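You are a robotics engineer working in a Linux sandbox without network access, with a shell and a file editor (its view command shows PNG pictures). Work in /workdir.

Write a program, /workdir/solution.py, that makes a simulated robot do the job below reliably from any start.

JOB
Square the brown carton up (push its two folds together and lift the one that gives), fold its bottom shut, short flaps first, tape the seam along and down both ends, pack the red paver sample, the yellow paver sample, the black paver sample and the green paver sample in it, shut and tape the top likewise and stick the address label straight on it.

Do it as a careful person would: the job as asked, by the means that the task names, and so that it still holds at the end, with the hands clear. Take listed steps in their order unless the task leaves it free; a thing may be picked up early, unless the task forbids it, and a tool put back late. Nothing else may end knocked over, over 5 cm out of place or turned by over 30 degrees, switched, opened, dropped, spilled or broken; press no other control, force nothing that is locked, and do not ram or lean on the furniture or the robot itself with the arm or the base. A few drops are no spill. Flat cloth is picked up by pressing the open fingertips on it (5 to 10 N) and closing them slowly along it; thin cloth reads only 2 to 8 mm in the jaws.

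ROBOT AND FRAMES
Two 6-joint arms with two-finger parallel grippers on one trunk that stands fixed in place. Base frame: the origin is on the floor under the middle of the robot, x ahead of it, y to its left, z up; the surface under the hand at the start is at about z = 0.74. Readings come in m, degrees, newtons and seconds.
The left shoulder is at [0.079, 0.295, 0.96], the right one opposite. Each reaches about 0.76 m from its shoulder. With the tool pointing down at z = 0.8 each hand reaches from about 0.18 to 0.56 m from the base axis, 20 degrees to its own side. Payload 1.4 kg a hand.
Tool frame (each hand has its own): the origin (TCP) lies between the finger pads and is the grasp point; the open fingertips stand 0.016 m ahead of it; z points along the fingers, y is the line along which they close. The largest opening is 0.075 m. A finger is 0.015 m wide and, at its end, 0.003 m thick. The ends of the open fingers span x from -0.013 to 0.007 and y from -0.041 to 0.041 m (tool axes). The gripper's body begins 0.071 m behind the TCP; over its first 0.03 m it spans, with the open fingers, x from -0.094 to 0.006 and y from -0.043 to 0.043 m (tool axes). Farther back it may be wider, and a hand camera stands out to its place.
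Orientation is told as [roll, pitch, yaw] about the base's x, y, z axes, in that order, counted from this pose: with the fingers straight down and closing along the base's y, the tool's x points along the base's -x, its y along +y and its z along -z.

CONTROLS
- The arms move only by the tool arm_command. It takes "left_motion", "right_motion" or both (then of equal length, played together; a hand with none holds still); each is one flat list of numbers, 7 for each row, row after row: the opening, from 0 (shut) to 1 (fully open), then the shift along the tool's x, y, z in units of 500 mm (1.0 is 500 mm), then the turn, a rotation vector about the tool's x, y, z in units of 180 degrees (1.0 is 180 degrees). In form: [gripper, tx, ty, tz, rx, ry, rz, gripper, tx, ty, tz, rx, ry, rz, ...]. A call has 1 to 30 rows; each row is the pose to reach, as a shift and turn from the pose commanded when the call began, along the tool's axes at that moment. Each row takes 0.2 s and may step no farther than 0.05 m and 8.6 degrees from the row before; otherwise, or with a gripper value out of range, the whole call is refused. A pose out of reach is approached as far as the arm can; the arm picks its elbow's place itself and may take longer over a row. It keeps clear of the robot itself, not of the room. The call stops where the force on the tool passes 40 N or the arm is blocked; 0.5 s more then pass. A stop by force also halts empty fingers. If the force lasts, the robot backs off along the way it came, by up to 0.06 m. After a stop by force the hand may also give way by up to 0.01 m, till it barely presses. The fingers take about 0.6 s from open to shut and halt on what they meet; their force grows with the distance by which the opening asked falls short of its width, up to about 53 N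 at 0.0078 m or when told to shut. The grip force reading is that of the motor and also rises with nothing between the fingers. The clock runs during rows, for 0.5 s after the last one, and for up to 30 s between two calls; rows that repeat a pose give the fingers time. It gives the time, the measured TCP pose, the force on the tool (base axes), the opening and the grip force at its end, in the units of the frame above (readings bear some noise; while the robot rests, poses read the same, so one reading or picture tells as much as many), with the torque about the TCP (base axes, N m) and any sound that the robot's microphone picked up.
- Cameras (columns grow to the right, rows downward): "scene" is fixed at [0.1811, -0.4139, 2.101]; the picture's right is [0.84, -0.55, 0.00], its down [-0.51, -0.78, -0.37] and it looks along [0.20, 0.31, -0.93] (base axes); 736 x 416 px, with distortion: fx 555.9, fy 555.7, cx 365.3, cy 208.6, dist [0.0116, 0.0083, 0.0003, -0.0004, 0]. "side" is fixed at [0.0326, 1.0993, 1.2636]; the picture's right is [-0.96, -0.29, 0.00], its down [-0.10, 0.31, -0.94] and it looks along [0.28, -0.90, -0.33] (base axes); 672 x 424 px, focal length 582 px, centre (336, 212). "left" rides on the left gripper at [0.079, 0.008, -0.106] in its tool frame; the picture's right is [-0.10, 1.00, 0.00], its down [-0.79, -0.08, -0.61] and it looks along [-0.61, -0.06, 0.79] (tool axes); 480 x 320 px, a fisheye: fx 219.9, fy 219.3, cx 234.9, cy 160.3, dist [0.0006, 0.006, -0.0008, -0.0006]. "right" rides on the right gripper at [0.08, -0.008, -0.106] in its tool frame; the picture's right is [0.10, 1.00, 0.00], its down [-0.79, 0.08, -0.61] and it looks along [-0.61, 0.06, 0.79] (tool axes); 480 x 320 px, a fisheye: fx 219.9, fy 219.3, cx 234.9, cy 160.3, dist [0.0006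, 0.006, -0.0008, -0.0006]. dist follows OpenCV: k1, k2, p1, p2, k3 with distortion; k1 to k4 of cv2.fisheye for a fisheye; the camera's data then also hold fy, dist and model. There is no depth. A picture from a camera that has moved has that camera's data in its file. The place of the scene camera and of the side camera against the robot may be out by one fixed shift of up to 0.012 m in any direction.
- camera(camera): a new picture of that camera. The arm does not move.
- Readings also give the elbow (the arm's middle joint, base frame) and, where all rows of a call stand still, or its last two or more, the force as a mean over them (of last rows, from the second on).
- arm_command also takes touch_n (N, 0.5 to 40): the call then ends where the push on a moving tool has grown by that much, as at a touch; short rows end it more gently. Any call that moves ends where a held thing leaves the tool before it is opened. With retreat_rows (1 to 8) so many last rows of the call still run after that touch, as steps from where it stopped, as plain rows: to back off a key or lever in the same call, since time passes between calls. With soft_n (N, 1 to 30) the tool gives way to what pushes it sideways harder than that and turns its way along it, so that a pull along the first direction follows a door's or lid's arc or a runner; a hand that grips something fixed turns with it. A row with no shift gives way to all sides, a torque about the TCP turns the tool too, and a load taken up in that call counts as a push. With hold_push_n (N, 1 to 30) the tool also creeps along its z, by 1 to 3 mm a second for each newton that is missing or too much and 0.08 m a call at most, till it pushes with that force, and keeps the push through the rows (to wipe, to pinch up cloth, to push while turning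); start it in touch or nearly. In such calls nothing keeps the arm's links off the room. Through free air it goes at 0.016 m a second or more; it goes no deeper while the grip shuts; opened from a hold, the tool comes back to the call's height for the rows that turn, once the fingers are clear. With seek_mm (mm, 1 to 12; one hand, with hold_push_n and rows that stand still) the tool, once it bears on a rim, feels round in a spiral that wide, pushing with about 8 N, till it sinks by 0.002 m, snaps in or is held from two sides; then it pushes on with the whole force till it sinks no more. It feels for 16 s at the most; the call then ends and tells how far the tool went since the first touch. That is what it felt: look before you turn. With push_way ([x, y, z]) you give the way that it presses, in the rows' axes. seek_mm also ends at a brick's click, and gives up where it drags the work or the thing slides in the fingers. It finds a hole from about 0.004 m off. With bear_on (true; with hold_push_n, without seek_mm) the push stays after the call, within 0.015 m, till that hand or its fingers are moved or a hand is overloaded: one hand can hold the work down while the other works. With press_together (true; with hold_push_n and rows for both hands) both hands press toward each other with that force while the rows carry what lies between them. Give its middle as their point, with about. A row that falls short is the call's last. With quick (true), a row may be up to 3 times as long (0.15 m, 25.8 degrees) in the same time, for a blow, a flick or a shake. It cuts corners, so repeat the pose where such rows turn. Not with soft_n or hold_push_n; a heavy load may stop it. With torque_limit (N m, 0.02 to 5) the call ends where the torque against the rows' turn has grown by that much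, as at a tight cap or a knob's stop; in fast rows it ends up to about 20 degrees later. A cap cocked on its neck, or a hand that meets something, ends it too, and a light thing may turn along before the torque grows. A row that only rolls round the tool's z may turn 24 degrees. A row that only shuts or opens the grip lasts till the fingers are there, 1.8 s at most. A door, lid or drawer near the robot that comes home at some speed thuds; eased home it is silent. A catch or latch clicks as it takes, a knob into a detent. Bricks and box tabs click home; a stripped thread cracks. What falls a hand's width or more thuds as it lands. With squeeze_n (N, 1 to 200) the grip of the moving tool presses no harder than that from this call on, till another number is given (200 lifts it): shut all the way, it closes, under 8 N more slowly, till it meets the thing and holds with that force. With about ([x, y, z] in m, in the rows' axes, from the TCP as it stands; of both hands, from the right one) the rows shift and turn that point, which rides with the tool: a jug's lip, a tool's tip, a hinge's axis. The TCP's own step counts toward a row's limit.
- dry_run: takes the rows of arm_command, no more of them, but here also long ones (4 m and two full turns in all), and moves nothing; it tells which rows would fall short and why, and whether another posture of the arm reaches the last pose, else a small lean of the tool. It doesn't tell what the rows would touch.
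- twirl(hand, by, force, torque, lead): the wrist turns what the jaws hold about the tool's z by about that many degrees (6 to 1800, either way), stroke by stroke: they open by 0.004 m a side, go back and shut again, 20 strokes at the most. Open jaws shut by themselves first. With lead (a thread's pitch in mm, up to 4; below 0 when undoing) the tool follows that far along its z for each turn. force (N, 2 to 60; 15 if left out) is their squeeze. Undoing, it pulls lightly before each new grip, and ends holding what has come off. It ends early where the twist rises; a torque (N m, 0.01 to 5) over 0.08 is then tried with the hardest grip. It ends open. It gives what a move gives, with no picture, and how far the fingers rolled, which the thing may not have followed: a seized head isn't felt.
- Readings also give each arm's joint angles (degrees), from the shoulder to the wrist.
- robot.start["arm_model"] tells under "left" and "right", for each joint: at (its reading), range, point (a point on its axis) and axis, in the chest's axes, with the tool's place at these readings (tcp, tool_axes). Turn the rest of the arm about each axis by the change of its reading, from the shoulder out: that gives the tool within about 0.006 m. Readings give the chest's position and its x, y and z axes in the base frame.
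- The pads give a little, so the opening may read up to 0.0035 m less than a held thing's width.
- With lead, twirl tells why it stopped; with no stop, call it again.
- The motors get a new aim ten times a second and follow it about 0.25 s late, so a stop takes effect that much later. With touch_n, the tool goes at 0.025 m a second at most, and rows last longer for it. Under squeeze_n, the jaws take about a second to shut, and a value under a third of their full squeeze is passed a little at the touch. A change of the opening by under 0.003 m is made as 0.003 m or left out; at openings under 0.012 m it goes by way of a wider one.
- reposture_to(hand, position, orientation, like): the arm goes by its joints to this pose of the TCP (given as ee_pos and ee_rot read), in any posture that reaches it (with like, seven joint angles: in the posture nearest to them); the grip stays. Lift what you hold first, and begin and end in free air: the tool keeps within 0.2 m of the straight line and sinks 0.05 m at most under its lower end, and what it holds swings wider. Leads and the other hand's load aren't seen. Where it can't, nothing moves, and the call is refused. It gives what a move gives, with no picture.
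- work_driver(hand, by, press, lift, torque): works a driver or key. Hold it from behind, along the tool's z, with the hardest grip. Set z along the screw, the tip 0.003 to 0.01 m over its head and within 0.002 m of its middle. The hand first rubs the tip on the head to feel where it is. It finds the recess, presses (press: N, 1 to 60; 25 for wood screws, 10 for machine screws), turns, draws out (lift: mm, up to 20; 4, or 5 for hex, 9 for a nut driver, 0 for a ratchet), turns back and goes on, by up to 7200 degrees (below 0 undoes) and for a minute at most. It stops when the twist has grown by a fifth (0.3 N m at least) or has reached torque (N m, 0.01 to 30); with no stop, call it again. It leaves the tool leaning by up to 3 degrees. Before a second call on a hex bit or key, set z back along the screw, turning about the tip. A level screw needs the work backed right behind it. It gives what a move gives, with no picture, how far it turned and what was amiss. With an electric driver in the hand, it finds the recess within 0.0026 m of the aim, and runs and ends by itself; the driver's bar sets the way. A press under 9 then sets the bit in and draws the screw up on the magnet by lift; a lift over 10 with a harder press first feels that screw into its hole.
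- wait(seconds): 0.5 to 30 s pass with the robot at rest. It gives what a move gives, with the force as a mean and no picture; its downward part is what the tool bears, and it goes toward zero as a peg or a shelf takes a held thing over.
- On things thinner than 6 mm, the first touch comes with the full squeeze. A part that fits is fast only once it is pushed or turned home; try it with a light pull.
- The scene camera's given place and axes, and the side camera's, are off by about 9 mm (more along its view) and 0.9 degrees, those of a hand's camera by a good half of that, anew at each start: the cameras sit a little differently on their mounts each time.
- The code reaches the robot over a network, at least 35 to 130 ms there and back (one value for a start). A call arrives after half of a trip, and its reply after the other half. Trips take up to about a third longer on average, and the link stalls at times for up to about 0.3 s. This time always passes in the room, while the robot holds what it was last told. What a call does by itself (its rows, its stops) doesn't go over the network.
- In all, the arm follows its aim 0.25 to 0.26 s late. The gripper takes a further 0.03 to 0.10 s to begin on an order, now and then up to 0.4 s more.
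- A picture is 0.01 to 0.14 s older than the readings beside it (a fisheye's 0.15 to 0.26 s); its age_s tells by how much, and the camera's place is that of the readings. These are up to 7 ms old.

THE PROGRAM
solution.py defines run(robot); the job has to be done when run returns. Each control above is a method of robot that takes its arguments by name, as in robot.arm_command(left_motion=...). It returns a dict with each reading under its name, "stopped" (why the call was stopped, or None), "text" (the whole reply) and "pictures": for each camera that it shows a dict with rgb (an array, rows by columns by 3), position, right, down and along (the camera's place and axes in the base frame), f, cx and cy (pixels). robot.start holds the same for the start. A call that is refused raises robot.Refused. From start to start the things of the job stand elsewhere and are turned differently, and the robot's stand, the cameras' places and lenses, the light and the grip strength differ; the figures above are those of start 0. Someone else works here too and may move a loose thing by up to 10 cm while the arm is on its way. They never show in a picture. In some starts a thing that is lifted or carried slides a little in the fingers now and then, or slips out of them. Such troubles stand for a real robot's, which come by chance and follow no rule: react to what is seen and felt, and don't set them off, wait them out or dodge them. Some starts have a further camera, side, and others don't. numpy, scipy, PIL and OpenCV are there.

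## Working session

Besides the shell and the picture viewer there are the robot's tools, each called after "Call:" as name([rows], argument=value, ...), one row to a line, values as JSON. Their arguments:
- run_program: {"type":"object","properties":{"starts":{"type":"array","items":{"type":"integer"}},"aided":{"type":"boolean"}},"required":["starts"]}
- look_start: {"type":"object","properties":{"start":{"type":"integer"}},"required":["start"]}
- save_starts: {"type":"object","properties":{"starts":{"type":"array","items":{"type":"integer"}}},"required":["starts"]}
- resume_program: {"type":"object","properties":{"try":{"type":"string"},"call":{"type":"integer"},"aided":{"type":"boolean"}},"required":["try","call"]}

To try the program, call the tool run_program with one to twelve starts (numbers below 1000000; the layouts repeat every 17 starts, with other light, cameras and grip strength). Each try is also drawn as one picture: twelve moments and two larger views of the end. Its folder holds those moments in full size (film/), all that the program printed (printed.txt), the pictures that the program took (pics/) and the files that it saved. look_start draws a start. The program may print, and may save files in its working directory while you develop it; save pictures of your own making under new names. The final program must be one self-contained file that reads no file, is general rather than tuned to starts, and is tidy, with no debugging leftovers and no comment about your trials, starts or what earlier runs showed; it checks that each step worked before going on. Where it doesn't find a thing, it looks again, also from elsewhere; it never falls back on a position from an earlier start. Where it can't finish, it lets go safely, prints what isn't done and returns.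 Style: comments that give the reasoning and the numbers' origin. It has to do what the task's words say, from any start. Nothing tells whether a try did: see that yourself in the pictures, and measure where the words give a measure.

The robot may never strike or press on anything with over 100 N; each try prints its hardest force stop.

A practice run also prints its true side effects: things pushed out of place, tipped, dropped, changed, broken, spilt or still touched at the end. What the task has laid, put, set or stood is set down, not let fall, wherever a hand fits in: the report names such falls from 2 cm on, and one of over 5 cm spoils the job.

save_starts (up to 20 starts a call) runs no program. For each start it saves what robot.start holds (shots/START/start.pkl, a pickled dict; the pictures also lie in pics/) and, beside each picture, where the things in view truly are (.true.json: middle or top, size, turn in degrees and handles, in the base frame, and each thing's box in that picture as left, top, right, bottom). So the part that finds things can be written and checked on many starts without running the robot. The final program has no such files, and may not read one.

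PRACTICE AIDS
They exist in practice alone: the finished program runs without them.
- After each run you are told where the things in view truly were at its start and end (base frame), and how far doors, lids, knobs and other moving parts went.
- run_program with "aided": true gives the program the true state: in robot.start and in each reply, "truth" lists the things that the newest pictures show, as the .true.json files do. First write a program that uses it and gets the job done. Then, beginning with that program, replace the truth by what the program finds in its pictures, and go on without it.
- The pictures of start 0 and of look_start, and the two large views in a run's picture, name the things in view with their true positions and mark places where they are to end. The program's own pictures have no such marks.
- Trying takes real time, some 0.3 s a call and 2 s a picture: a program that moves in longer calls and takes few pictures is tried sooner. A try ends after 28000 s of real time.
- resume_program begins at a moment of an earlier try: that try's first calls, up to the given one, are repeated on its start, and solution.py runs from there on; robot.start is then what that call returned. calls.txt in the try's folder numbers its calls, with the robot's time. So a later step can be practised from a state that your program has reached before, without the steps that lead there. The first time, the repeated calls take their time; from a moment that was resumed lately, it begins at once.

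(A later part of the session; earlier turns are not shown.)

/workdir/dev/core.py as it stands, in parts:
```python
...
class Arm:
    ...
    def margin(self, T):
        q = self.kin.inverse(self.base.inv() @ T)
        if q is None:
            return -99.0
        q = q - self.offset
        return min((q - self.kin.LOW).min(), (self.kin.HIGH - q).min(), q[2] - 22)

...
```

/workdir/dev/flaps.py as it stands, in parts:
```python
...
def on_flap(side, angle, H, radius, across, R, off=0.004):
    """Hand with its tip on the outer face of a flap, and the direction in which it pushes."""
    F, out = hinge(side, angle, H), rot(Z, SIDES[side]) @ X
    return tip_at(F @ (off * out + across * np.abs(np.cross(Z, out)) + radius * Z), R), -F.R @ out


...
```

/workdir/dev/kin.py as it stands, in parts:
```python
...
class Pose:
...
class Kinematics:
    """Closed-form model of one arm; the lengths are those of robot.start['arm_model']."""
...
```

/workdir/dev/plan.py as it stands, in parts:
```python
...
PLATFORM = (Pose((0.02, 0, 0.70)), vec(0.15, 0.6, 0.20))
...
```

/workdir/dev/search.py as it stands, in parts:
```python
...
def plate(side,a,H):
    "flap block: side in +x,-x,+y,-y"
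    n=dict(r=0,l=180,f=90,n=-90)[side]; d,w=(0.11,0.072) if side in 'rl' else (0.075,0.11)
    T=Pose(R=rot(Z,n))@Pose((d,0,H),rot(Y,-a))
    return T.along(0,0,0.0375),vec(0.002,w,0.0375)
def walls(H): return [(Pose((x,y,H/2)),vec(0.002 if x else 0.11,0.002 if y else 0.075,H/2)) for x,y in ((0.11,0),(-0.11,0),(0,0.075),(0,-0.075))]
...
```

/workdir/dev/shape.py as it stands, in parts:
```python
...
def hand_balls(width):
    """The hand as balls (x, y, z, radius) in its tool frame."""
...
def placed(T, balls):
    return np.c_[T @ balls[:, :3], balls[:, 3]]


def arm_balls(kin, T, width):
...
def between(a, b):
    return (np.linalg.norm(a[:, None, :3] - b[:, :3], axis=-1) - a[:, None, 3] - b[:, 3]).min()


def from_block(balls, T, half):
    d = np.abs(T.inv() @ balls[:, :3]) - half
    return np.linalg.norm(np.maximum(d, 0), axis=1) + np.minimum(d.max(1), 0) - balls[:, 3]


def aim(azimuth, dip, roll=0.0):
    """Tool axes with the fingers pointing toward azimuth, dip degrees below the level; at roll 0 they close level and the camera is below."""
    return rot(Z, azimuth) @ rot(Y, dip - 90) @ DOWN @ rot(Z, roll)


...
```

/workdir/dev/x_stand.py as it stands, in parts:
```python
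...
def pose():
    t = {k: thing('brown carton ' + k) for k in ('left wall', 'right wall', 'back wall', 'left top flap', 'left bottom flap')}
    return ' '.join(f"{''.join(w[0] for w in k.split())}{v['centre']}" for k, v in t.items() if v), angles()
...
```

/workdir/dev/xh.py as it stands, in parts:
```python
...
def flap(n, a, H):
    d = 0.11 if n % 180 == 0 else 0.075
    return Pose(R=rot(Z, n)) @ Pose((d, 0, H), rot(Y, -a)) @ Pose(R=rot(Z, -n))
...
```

View /workdir/v/a.png

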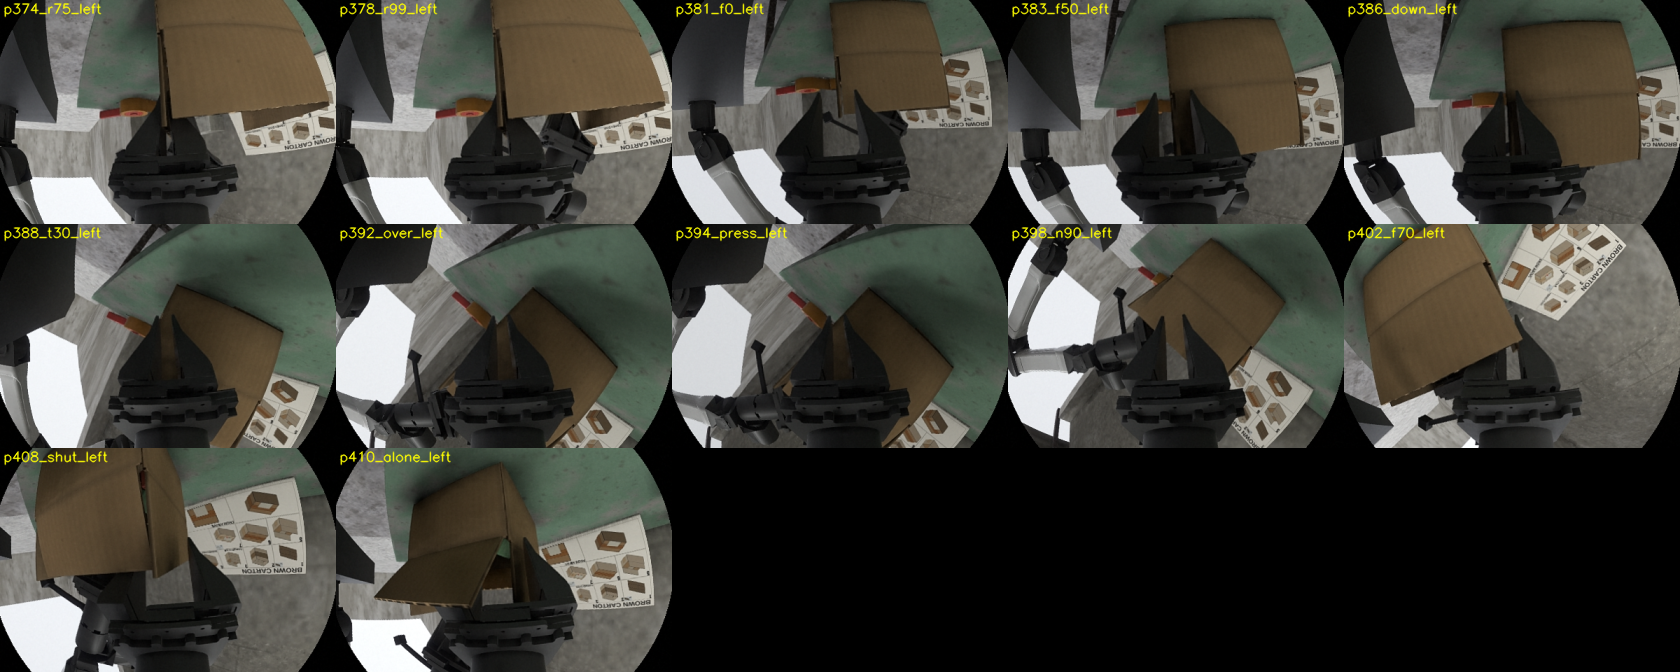

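```bash
cd /workdir
cat > dev/an_x.py <<'E'
from search import *
from flaps import *
K=Kinematics('left'); KR=Kinematics('right')
places=[Pose((x,y,0.74),rot(Z,w)) for x,y,w in ((0.40,-0.10,-53),(0.445,-0.07,-55))]
hb=hand_balls(0); hb=hb[hb[:,2]<-0.02]
res=[]
for az in range(-30,61,10):
  for dip in (40,48,56,64):
    for roll in range(-120,-29,15):
      R=aim(az,dip,roll)
      nx=[(R.T@on_flap('left',a,0.1,0.05,0,R)[1])[0] for a in (0,30,60,95)]
      if min(nx)<0.05: continue
      for w in (-0.04,-0.02,0,0.02):
        cl=1;m=99;pc=1;rc=1
        for H in (0.171,0.098):
          for a,r,off in ((0,0.055,0.03),(0,0.055,0.004),(45,0.05,0.004),(100,0.042,0.004)):
            T=on_flap('left',a,H,r,w,R,off)[0]; b=placed(T,hb)
            cl=min([cl]+[from_block(b,P,h).min() for P,h in walls(H)+[plate('f',0,H),plate('n',0,H),plate('l',a,H)]])
            for B in places:
              m=min(m,K.margin(B@T))
              if m>0 and cl>0.005:
                ab=arm_balls(K,B@T,0); pc=min(pc,from_block(ab,*PLATFORM).min())
                if a==100: rc=min(rc,between(ab,arm_balls(KR,B@on_flap('right',100,H,0.04,0.035,aim(90,60))[0],0)))
        if cl>0.005 and m>5: res.append((round(min(m/20,cl/0.012,pc/0.015,rc/0.04),2),az,dip,roll,w,int(m),int(cl*1000),int(pc*1000),int(rc*1000),np.round(nx,2).tolist()))
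[print(*r) for r in sorted(res,reverse=True)[:10]]
E
cd dev; python an_x.py
```

```text
1.47 30 56 -60 -0.02 32 17 27 108 [0.07, 0.2, 0.28, 0.27]
1.43 30 48 -60 0 36 17 31 117 [0.11, 0.26, 0.35, 0.32]
1.43 20 56 -75 -0.02 28 21 38 112 [0.13, 0.18, 0.19, 0.13]
1.41 20 64 -75 -0.02 28 20 53 98 [0.11, 0.15, 0.15, 0.1]
1.38 20 48 -75 -0.02 29 16 24 121 [0.15, 0.22, 0.22, 0.16]
1.37 50 64 -45 0 27 16 52 84 [0.13, 0.27, 0.34, 0.3]
1.25 30 56 -60 0 35 15 42 105 [0.07, 0.2, 0.28, 0.27]
1.19 40 64 -60 0 23 17 52 90 [0.21, 0.29, 0.3, 0.2]
1.16 40 48 -45 0.02 42 13 30 108 [0.05, 0.28, 0.44, 0.47]
1.14 40 48 -45 0 39 13 26 110 [0.05, 0.28, 0.44, 0.47]
```

```bash
cd /workdir; ls dev; wc -l dev/*.py; cat dev/kin.py dev/core.py
```

```text
__pycache__
an_c.py
an_f.py
an_flap.py
an_g.py
an_gun.py
an_j.py
an_k.py
an_kp.py
an_lay.py
an_m.py
an_m2.py
an_o.py
an_p.py
an_r.py
an_tab.py
an_tape.py
an_tape2.py
an_turn.py
an_turn2.py
an_turn3.py
an_x.py
calib.py
calposes.py
cam.py
core.py
dbg.py
design.py
flaps.py
kin.py
lib0.py
mont.py
plan.py
reg.py
search.py
shape.py
t_top.py
x_stand.py
xh.py
   23 dev/an_c.py
   12 dev/an_f.py
   10 dev/an_flap.py
   36 dev/an_g.py
   20 dev/an_gun.py
   47 dev/an_j.py
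   43 dev/an_k.py
   16 dev/an_kp.py
   32 dev/an_lay.py
   30 dev/an_m.py
    7 dev/an_m2.py
   11 dev/an_o.py
   23 dev/an_p.py
   15 dev/an_r.py
   13 dev/an_tab.py
   16 dev/an_tape.py
   10 dev/an_tape2.py
   22 dev/an_turn.py
   17 dev/an_turn2.py
   20 dev/an_turn3.py
   25 dev/an_x.py
   32 dev/calib.py
    3 dev/calposes.py
   81 dev/cam.py
  342 dev/core.py
   88 dev/dbg.py
   44 dev/design.py
   32 dev/flaps.py
  152 dev/kin.py
   86 dev/lib0.py
   20 dev/mont.py
   74 dev/plan.py
  111 dev/reg.py
   33 dev/search.py
   50 dev/shape.py
   44 dev/t_top.py
   32 dev/x_stand.py
   29 dev/xh.py
 1701 total
import numpy as np
from scipy.spatial.transform import Rotation as Rot

X, Y, Z = np.eye(3)
DOWN = np.diag([-1.0, 1.0, -1.0])   # tool axes at roll = pitch = yaw = 0


def vec(*a):
    return np.array(a, float)


def unit(v):
    return np.asarray(v, float) / np.linalg.norm(v)


def rot(axis, deg):
    x, y, z = unit(axis)
    K = np.array([[0, -z, y], [z, 0, -x], [-y, x, 0]])
    a = np.radians(deg)
    return np.eye(3) + np.sin(a) * K + (1 - np.cos(a)) * K @ K


def spin(i, deg):
    """Turns about the i-th axis, for any number of angles."""
    a, j, k = np.radians(deg), (i + 1) % 3, (i + 2) % 3
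    R = np.zeros(np.shape(a) + (3, 3))
    R[..., i, i], R[..., j, j], R[..., k, k], R[..., k, j], R[..., j, k] = 1, np.cos(a), np.cos(a), np.sin(a), -np.sin(a)
    return R


def rotvec(R):
    return Rot.from_matrix(R).as_rotvec()


def from_rotvec(w):
    return Rot.from_rotvec(w).as_matrix()


def rpy_to_R(rpy):
    return Rot.from_euler('xyz', rpy, degrees=True).as_matrix() @ DOWN


def R_to_rpy(R):
    return Rot.from_matrix(R @ DOWN).as_euler('xyz', degrees=True)


def wrap(deg, period=360.0):
    return (deg + period / 2) % period - period / 2


class Pose:
    def __init__(self, p=(0, 0, 0), R=np.eye(3)):
        self.p, self.R = np.array(p, float), np.array(R, float)

    def __matmul__(self, o):
        if isinstance(o, Pose):
            return Pose(self.p + self.R @ o.p, self.R @ o.R)
        return np.asarray(o, float) @ self.R.T + self.p

    def inv(self):
        return Pose(-self.R.T @ self.p, self.R.T)

    def shifted(self, *d):
        return Pose(self.p + np.ravel(d), self.R)

    def along(self, *d):
        return Pose(self.p + self.R @ np.ravel(d), self.R)

    def turned(self, axis, deg, about=None):
        R = rot(axis, deg)
        c = self.p if about is None else np.asarray(about, float)
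        return Pose(c + R @ (self.p - c), R @ self.R)

    def toward(self, o, t):
        return Pose(self.p + t * (o.p - self.p), from_rotvec(t * rotvec(o.R @ self.R.T)) @ self.R)

    def gap(self, o):
        return np.linalg.norm(o.p - self.p), np.degrees(np.linalg.norm(rotvec(o.R @ self.R.T)))

    def __repr__(self):
        return '(%.4f %.4f %.4f | %.1f %.1f %.1f)' % (*self.p, *R_to_rpy(self.R))


class Kinematics:
    """Closed-form model of one arm; the lengths are those of robot.start['arm_model']."""
    SHOULDER, UPPER, FORE, FORE_UP, WRIST, HAND, HAND_X = 0.02, 0.264, 0.245, 0.06, 0.074, 0.1663, 0.044
    LOW = vec(-148, -88, 2, -88, 2, -118)
    HIGH = vec(173, 118, 175, 88, 178, 118)

    def __init__(self, side):
        self.s = -1.0 if side == 'left' else 1.0    # the left arm's readings are mirrored
        self.base = vec(0.06, -0.3 * self.s, 0.96)

    def chain(self, q):
        """For any number of postures: the tool's place and axes, and a point and the axis of every joint."""
        s, q = self.s, np.moveaxis(np.asarray(q, float), -1, 0)
        R1 = spin(2, s * q[0])
        R2 = R1 @ spin(1, q[1])
        R3 = R2 @ spin(1, q[2] - 90)
        R4 = R3 @ spin(1, q[3])
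        R5 = R4 @ spin(2, -s * (q[4] - 90))
        R6 = R5 @ spin(0, s * q[5]) @ spin(1, 90.0)
        p2 = self.base + R1[..., 0] * self.SHOULDER
        p3 = p2 + R2[..., 2] * self.UPPER
        p4 = p3 + R3 @ vec(self.FORE, 0, self.FORE_UP)
        p5 = p4 + R4[..., 0] * self.WRIST
        points = np.stack([self.base + 0 * p2, p2, p3, p4, p5, p5], -2)
        axes = np.stack([s * R1[..., 2], R1[..., 1], R1[..., 1], R1[..., 1], -s * R4[..., 2], s * R5[..., 0]], -2)
        return p5 + R6 @ vec(self.HAND_X, 0, self.HAND), R6, points, axes

    def frames(self, q):
        p, R, points, axes = self.chain(q)
        return Pose(p, R), points, axes

    def forward(self, q):
        return self.frames(q)[0]

    def jacobian(self, q):
        tool, points, axes = self.frames(q)
        return np.vstack([np.cross(axes, tool.p - points).T, axes.T])

    def inverse(self, T):
        """Joint angles (elbow up), or None where the wrist is out of reach; limits are not applied."""
        s = self.s
        w = T @ vec(-self.HAND_X, 0, -self.HAND) - self.base
        a1 = np.degrees(np.arctan2(w[1], w[0]))
        R1 = rot(Z, a1)
        z = R1.T @ T.R[:, 2]
        a5 = np.degrees(np.arcsin(np.clip(z[1], -1, 1)))
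        pitch = np.degrees(np.arctan2(-z[2], z[0]))
        pitch = wrap(pitch - 45) + 45
        R5 = R1 @ rot(Y, pitch) @ rot(Z, a5)
        y = R5.T @ T.R[:, 1]
        a6 = np.degrees(np.arctan2(y[2], y[1]))
        r = np.hypot(w[0], w[1]) - self.SHOULDER - self.WRIST * np.cos(np.radians(pitch))
        h = w[2] + self.WRIST * np.sin(np.radians(pitch))
        fore = np.hypot(self.FORE, self.FORE_UP)
        d = np.hypot(r, h)
        c = (d * d - self.UPPER ** 2 - fore ** 2) / (2 * self.UPPER * fore)
        if abs(c) > 1:
            return None
        bend = np.arccos(c)
        q2 = np.degrees(np.arctan2(r, h) - np.arctan2(fore * np.sin(bend), self.UPPER + fore * c))
        q3 = np.degrees(bend + np.arctan2(self.FORE_UP, self.FORE))
        return vec(s * a1, q2, q3, pitch + 90 - q2 - q3, 90 - s * a5, s * a6)

    def margin(self, T):
        """Degrees to the nearest joint limit or to the stretched elbow (below 0: out of reach)."""
        q = self.inverse(T)
        if q is None:
            return -99.0
        return min((q - self.LOW).min(), (self.HIGH - q).min(), q[2] - 22)
import re
from reg import *

PARK = vec(-75, 5, 90, 70, 90, 0)
SURVEY = {'left': [[-45, 12, 124, 49, 53, 52], [1, 39, 83, 58, 50, 63], [9, -11, 144, 18, 77, 111], [38, 5, 118, 35, 115, 50], [27, 22, 91, 52, 109, 26], [19, 42, 51, 81, 119, 41], [26, 12, 130, -9, 110, -83], [13, 34, 70, 73, 65, -105], [4, 44, 67, 78, 55, -88]],
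          'right': [[-47, 17, 116, 41, 49, 42], [0, 7, 128, 36, 51, 86], [36, 19, 78, 82, 117, 49], [24, 25, 73, 62, 104, 33], [12, 33, 63, 71, 59, -37], [41, 0, 136, 21, 124, -109], [20, 0, 141, -2, 95, -107], [0, 35, 70, 71, 60, -112], [-20, 34, 81, 80, 75, -102]]}
FLEX = vec(0, 0.05, 0.05, 0.27, 0.1, 0.1)
PLAY = vec(0.16, 0.07, 0.07, 0.07, 0.07, 0.07)
DRAG = vec(0.35, 0.7, 0.8, 1.4, 1.2, 1.3)
STIFF = vec(80, 80, 80, 10, 10, 10)
MARKS = np.array([[3.5, -40.1, 15.1], [3.5, 40.1, 15.1], [3.3, -62.3, -70.8], [4.0, 63.4, -63.2]]) / 1000


class Failed(Exception):
    pass


def weight_torque(kin, q, masses):
    T, P, A = kin.frames(q)
    tau = np.zeros(6)
    for j, m, c in masses(T, P):
        d = c - P[:j + 1]
        tau[:j + 1] += 9.81 * m * (A[:j + 1, 1] * d[:, 0] - A[:j + 1, 0] * d[:, 1])
    return tau


def link_masses(T, P):
    return ((1, 1.2, (P[1] + P[2]) / 2), (2, 0.9, (P[2] + P[3]) / 2), (3, 0.45, (P[3] + P[4]) / 2),
            (4, 0.4, P[4]), (5, 0.7, T @ vec(-0.044, 0, -0.09)))


def pushing(T, force, point):
    T = Pose(T.p, T.R)
    T.bears = (-np.asarray(force, float), point)
    return T


def steps(a, b, v=0.2, w=35, least=1):
    d, ang = a.gap(b)
    fa, fb = getattr(a, 'bears', None), getattr(b, 'bears', None)
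    point = (fb or fa or (0, 0 * Z))[1]
    fa, fb = (f[0] if f else 0 * Z for f in (fa, fb))
    n = max(int(max(d / (v * 0.2), ang / (w * 0.2), np.linalg.norm(fb - fa) / 3)) + 1, least)
    return [pushing(a.toward(b, t), -fa - t * (fb - fa), point) for t in np.arange(1, n + 1) / n]


def through(start, poses, v=0.2, w=35):
    out = []
    for T in poses:
        out += steps(out[-1] if out else start, T, v, w)
    return out


class Arm:
    def __init__(self, side, reading):
        self.side, self.kin = side, Kinematics(side)
        self.offset, self.base, self.mount = np.zeros(6), Pose(), None
        self.opening = 1.0
        self.load, self.carried = (0.0, 0 * Z), np.zeros((0, 4))
        self.bias, self.lead = np.zeros(6), np.zeros(6)
        self.read(reading)
        self.cmd = self.motor
        self.goal = self.at

    def read(self, r):
        s = self.side
        if s + '_ee_pos' in r:
            self.motor = Pose(r[s + '_ee_pos'], rpy_to_R(r[s + '_ee_rot']))
            q = self.kin.inverse(self.motor)
            rough = np.array(r[s + '_joint angles'])[[0, 1, 3, 4, 5, 6]]
            self.q = rough if q is None or np.abs(q - rough).max() > 0.3 else (q + rough) / 2
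            self.force, self.torque = np.array(r[s + '_ft_force']), np.array(r[s + '_ft_torque'])
            self.width, self.squeeze = r[s + '_grip_width'], r[s + '_grasp_force']

    def load_torque(self, q, push=None):
        T, P, A = self.kin.frames(q)
        tau = np.zeros(6)
        for force, point in ((-9.81 * self.load[0] * Z, self.load[1]), push or (0 * Z, 0 * Z)):
            tau += (np.cross(T @ point - P, force) * A).sum(1)
        return tau

    def bend(self, q):
        return self.offset + FLEX * (weight_torque(self.kin, q, link_masses) + self.load_torque(q))

    def pose_of(self, q):
        return self.base @ self.kin.forward(q + self.bend(q))

    @property
    def at(self):
        return self.pose_of(self.q)

    def joints_for(self, T):
        q = self.kin.inverse(self.base.inv() @ T)
        return None if q is None else q - self.bend(q)

    def margin(self, T):
        q = self.kin.inverse(self.base.inv() @ T)
        if q is None:
            return -99.0
        q = q - self.offset
        return min((q - self.kin.LOW).min(), (self.kin.HIGH - q).min(), q[2] - 22)

    def line(self, *poses, v=0.2, w=35):
        return through(self.goal, poses, v, w)

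    def swing(self, T, v=0.2, w=35, start=None):
        q0, q1 = self.joints_for(start or self.goal), self.joints_for(T)
        if q1 is None:
            raise Failed('the %s hand cannot reach %s' % (self.side, T))
        P = [self.pose_of(q0 + (q1 - q0) * t) for t in np.linspace(0, 1, 9)]
        d, ang = np.max([a.gap(b) for a, b in zip(P, P[1:])], 0) * 8
        n = int(max(d / (v * 0.2), ang / (w * 0.2))) + 1
        return [self.pose_of(q0 + (q1 - q0) * (i + 1) / n) for i in range(n)]

    def motor_rows(self, path, rest):
        """Poses to command so that the hand truly follows the path."""
        last = self.joints_for(self.goal)
        rows = []
        for T in path + [path[-1]] * rest:
            q = self.joints_for(T)
            if q is None:
                raise Failed('the %s hand cannot reach %s' % (self.side, T))
            if last is not None:
                self.lead = np.clip(self.lead + 3 * (q - last), -DRAG, DRAG)
            if rest and len(rows) == len(path) + rest - 1:
                self.lead = np.zeros(6)
            last = q
            q = q + self.lead + self.bias - np.degrees(self.load_torque(q, getattr(T, 'bears', None)) / STIFF)
            q = np.clip(q, np.maximum(self.kin.LOW + 0.3, [-999, -999, 17, -999, -999, -999]), self.kin.HIGH - 0.3)
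            rows.append(self.kin.forward(q))
        return rows


class Rig:
    def __init__(self, robot):
        self.robot = robot
        self.left, self.right = Arm('left', robot.start), Arm('right', robot.start)
        self.arms = (self.left, self.right)
        self.scene_pose = None
        self.heard = ''

    def call(self, name, **kw):
        r = getattr(self.robot, name)(**kw)
        self.heard += str(r.get('heard') or '')
        for a in self.arms:
            a.read(r)
        return r

    def send(self, rows, **kw):
        """Play motor poses, 30 rows a call; the reason if the robot stopped them."""
        while True:
            fine = {a: [a.cmd] for a in rows}
            for row in zip(*rows.values()):
                d, ang = np.max([p[-1].gap(T) for p, T in zip(fine.values(), row)], 0)
                k = int(max(d / 0.048, ang / 8.3)) + 1
                for p, T in zip(fine.values(), row):
                    p += [p[-1].toward(T, j / k) for j in range(1, k + 1)]
            total = len(p) - 1
            size = -(-total // -(-total // 30))
            motion = {}
            for a, p in fine.items():
                D = [a.cmd.inv() @ T for T in p[1:size + 1]]
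                motion[a.side + '_motion'] = [float(x) for T in D for x in (a.opening, *(T.p / 0.5), *(rotvec(T.R) / np.pi))]
            stop = self.call('arm_command', **motion, **kw)['stopped']
            if not stop:
                for a, p in fine.items():
                    a.cmd = p[size]
                if size == total:
                    return None
                rows = {a: p[size + 1:] for a, p in fine.items()}
                continue
            # Any stop sets the commands of both hands to where the hands are.
            row = re.search(r'row (\d+)', stop)
            row = min(int(row.group(1)), size) if row else size
            idle = {a: a.cmd for a in self.arms if a not in rows}
            for a in self.arms:
                a.cmd = a.motor
            if 'left the tool' in stop:     # a flap leaves the fingers often; grips are checked by their width
                rows = {a: p[row:] for a, p in fine.items()}
                rows.update({a: [T] * (total + 1 - row) for a, T in idle.items()})
                continue
            for a, p in fine.items():
                if "row's line" in stop:
                    line = [S.toward(T, t) for S, T in zip(p, p[1:row + 1]) for t in np.linspace(0, 1, 11)]
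                    a.cmd = min(line, key=lambda T: np.linalg.norm(T.p - a.motor.p))
                a.goal, a.lead = a.at, np.zeros(6)
            for a, T in idle.items():
                if "row's line" in stop and T.gap(a.cmd)[0] > 0.008:
                    self.send({a: [T] * 2})
                else:
                    a.goal = a.at
            return stop

    def move(self, paths, rest=2, **kw):
        n = max(len(p) for p in paths.values())
        stop = self.send({a: a.motor_rows(list(p) + [p[-1]] * (n - len(p)), rest) for a, p in paths.items()}, **kw)
        if not stop:
            for a, p in paths.items():
                a.goal = p[-1]
        return stop

    def go(self, arm, *poses, v=0.2, w=35, **kw):
        return self.move({arm: arm.line(*poses, v=v, w=w)}, **kw)

    def both(self, *pairs, v=0.2, w=35, **kw):
        """Both hands pass their poses, given as (left, right), at the same moments."""
        paths = {a: [a.goal] for a in self.arms}
        for pair in pairs:
            n = max(len(steps(p[-1], T, v, w)) for p, T in zip(paths.values(), pair))
            for p, T in zip(paths.values(), pair):
                p += steps(p[-1], T, v, w, n)
        return self.move({a: p[1:] for a, p in paths.items()}, **kw)

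    def jump(self, arm, T, **kw):
        return self.move({arm: arm.swing(T)}, **kw)

    def grip(self, arm, opening, rows=3, **kw):
        arm.opening = opening
        return self.move({arm: [arm.goal] * rows}, rest=0, **kw)

    def trim(self, *arms, tol=0.0015, tries=2):
        """Take out what friction and load left between the goal and the hand (free air only)."""
        for _ in range(tries):
            off = [a for a in arms if a.at.gap(a.goal)[0] > tol or a.at.gap(a.goal)[1] > 1.0]
            if not off:
                return
            for a in off:
                e = a.joints_for(a.goal) - a.q
                a.lead = np.clip(4 * e, -DRAG, DRAG)
                a.bias += e - np.clip(e, -DRAG, DRAG)
            self.move({a: [a.goal] * 2 for a in off})

    def resync(self, arm):
        T = arm.kin.forward(arm.joints_for(arm.goal) - np.degrees(arm.load_torque(arm.q) / STIFF))
        self.call('reposture_to', hand=arm.side, position=[float(x) for x in T.p], orientation=[float(x) for x in R_to_rpy(T.R)])
        arm.cmd, arm.bias, arm.lead = T, np.zeros(6), np.zeros(6)

    def look(self, camera):
        p = Picture(self.call('camera', camera=camera)['pictures'][camera])
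        for a in self.arms:
            if a.side == camera:
                p.q, p.lag = a.q, np.tanh((a.q - a.kin.inverse(a.cmd)) / 0.3)
                if a.mount is None:
                    a.mount = a.motor.inv() @ p.pose
                p.pose = a.pose_of(a.q + PLAY * p.lag) @ a.mount
        if camera == 'scene' and self.scene_pose:
            p.pose = self.scene_pose
        return p

    def park(self, *arms):
        self.move({a: a.swing(a.pose_of(PARK)) for a in arms or self.arms})


def finger_marks(pictures):
    """Pixels of the two fingertips and the fingers' two outer corners; the hand stays put in its own pictures."""
    g = np.percentile(np.array([p.rgb.max(-1) for p in pictures], np.float32), 85, axis=0)
    g = cv2.resize(g.astype(np.float32), None, fx=4, fy=4, interpolation=cv2.INTER_CUBIC)
    dark, light = np.median(g[1080:1200, 760:1160]), np.median(g[200:400, 500:1400])
    n, lab = cv2.connectedComponents((g < 0.55 * dark + 0.45 * light).astype(np.uint8))
    hand = lab == np.bincount(lab[1080:1200, 760:1160].ravel(), minlength=n)[1:].argmax() + 1
    v, u = np.nonzero(hand[:1100])
    marks = []
    for side, dv, du in ((-1, 1, 0), (1, 1, 0), (-1, 0, 1), (1, 0, 1)):
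        half = (u - 940) * side > 0
        s = (-dv * v + du * side * u)[half]
        top = s > s.max() - 4
        marks.append((u[half][top].mean(), v[half][top].mean()))
    return (np.array(marks) + 0.5) / 4 - 0.5


def level_hit(T, rays, z=TABLE):
    d = rays @ T.R.T
    return (T.p + d * ((z - T.p[2]) / d[:, 2])[:, None])[:, :2]


def calibrate(rig, scene, shots):
    """Fit the scene camera's pose and each arm's joint zeros, base and camera mount to the pictures."""
    grid = Grid()
    ref = texture(scene, grid)[0]
    given = scene.pose
    mounts = {a: a.mount for a in rig.arms}
    marks = {a: shots[a][0].local_rays(finger_marks(shots[a])) for a in rig.arms}
    spread = np.r_[[0.009] * 3, [0.012] * 3, np.tile(np.r_[0.008, 0.015, 0.015, [0.04] * 3, [0.006] * 3, [0.008] * 3, 0.012, 0.012, 0.006, 0.004, 0.006], 2)]

    def apply(z):
        x = z * spread
        for a, y in zip(rig.arms, (x[6:23], x[23:])):
            a.offset, a.mount = np.degrees(y[:6]), nudged(mounts[a], y[6:12])
            a.base = Pose().turned(X, np.degrees(y[15]), a.kin.base).turned(Y, np.degrees(y[16]) - 0.5, a.kin.base).shifted(y[12:15])
        return nudged(given, x[:6])

    def camera_pose(a, p):
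        return a.pose_of(p.q + PLAY * p.lag) @ a.mount

    def misses(z):
        S = apply(z)
        return [level_hit(camera_pose(a, p), rays) - level_hit(S, seen) for a, p, rays, seen in pairs]

    def residual(z):
        out = [m.ravel() / 0.006 for m in misses(z)]
        for a in rig.arms:
            d = a.mount.inv() @ (MARKS if a is rig.right else MARKS[[1, 0, 3, 2]] * [1, -1, 1])
            out.append((d / np.linalg.norm(d, axis=1)[:, None] - marks[a]).ravel() / 0.002)
        return np.concatenate(out + [z])

    z = np.zeros(len(spread))
    for final in (False, True):
        scene.pose = apply(z)
        ref = texture(scene, grid)[0]
        pairs = []
        for a in rig.arms:
            for p in shots[a]:
                found = locate(p, ref, grid, camera_pose(a, p), final)
                if found and len(found[1]) >= 20:
                    pick = np.random.default_rng(0).permutation(len(found[1]))[:60]
                    pairs.append((a, p, p.local_rays(found[1][pick]), scene.local_rays(scene.project(found[2][pick]))))
        for _ in range(3):
            z = least_squares(residual, z, max_nfev=4, loss='soft_l1', f_scale=2.0).x
            rms = np.array([np.sqrt((m ** 2).mean()) for m in misses(z)])
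            if rms.max() < 0.003:
                break
            pairs.pop(rms.argmax())
    rig.scene_pose = scene.pose = apply(z)
    for a in rig.arms:
        a.goal = a.pose_of(a.kin.inverse(a.cmd))
        for p in shots[a]:
            p.pose = camera_pose(a, p)
    return [sum(p[0] is a for p in pairs) for a in rig.arms], rms


def survey(rig):
    rig.park()
    for a in rig.arms:
        rig.resync(a)
    scene = rig.look('scene')
    shots = {a: [] for a in rig.arms}
    for i in range(9):
        rig.move({a: a.swing(a.pose_of(vec(*SURVEY[a.side][i]))) for a in rig.arms})
        for a in rig.arms:
            shots[a].append(rig.look(a.side))
    rig.park()
    return scene, shots, calibrate(rig, scene, shots)
```

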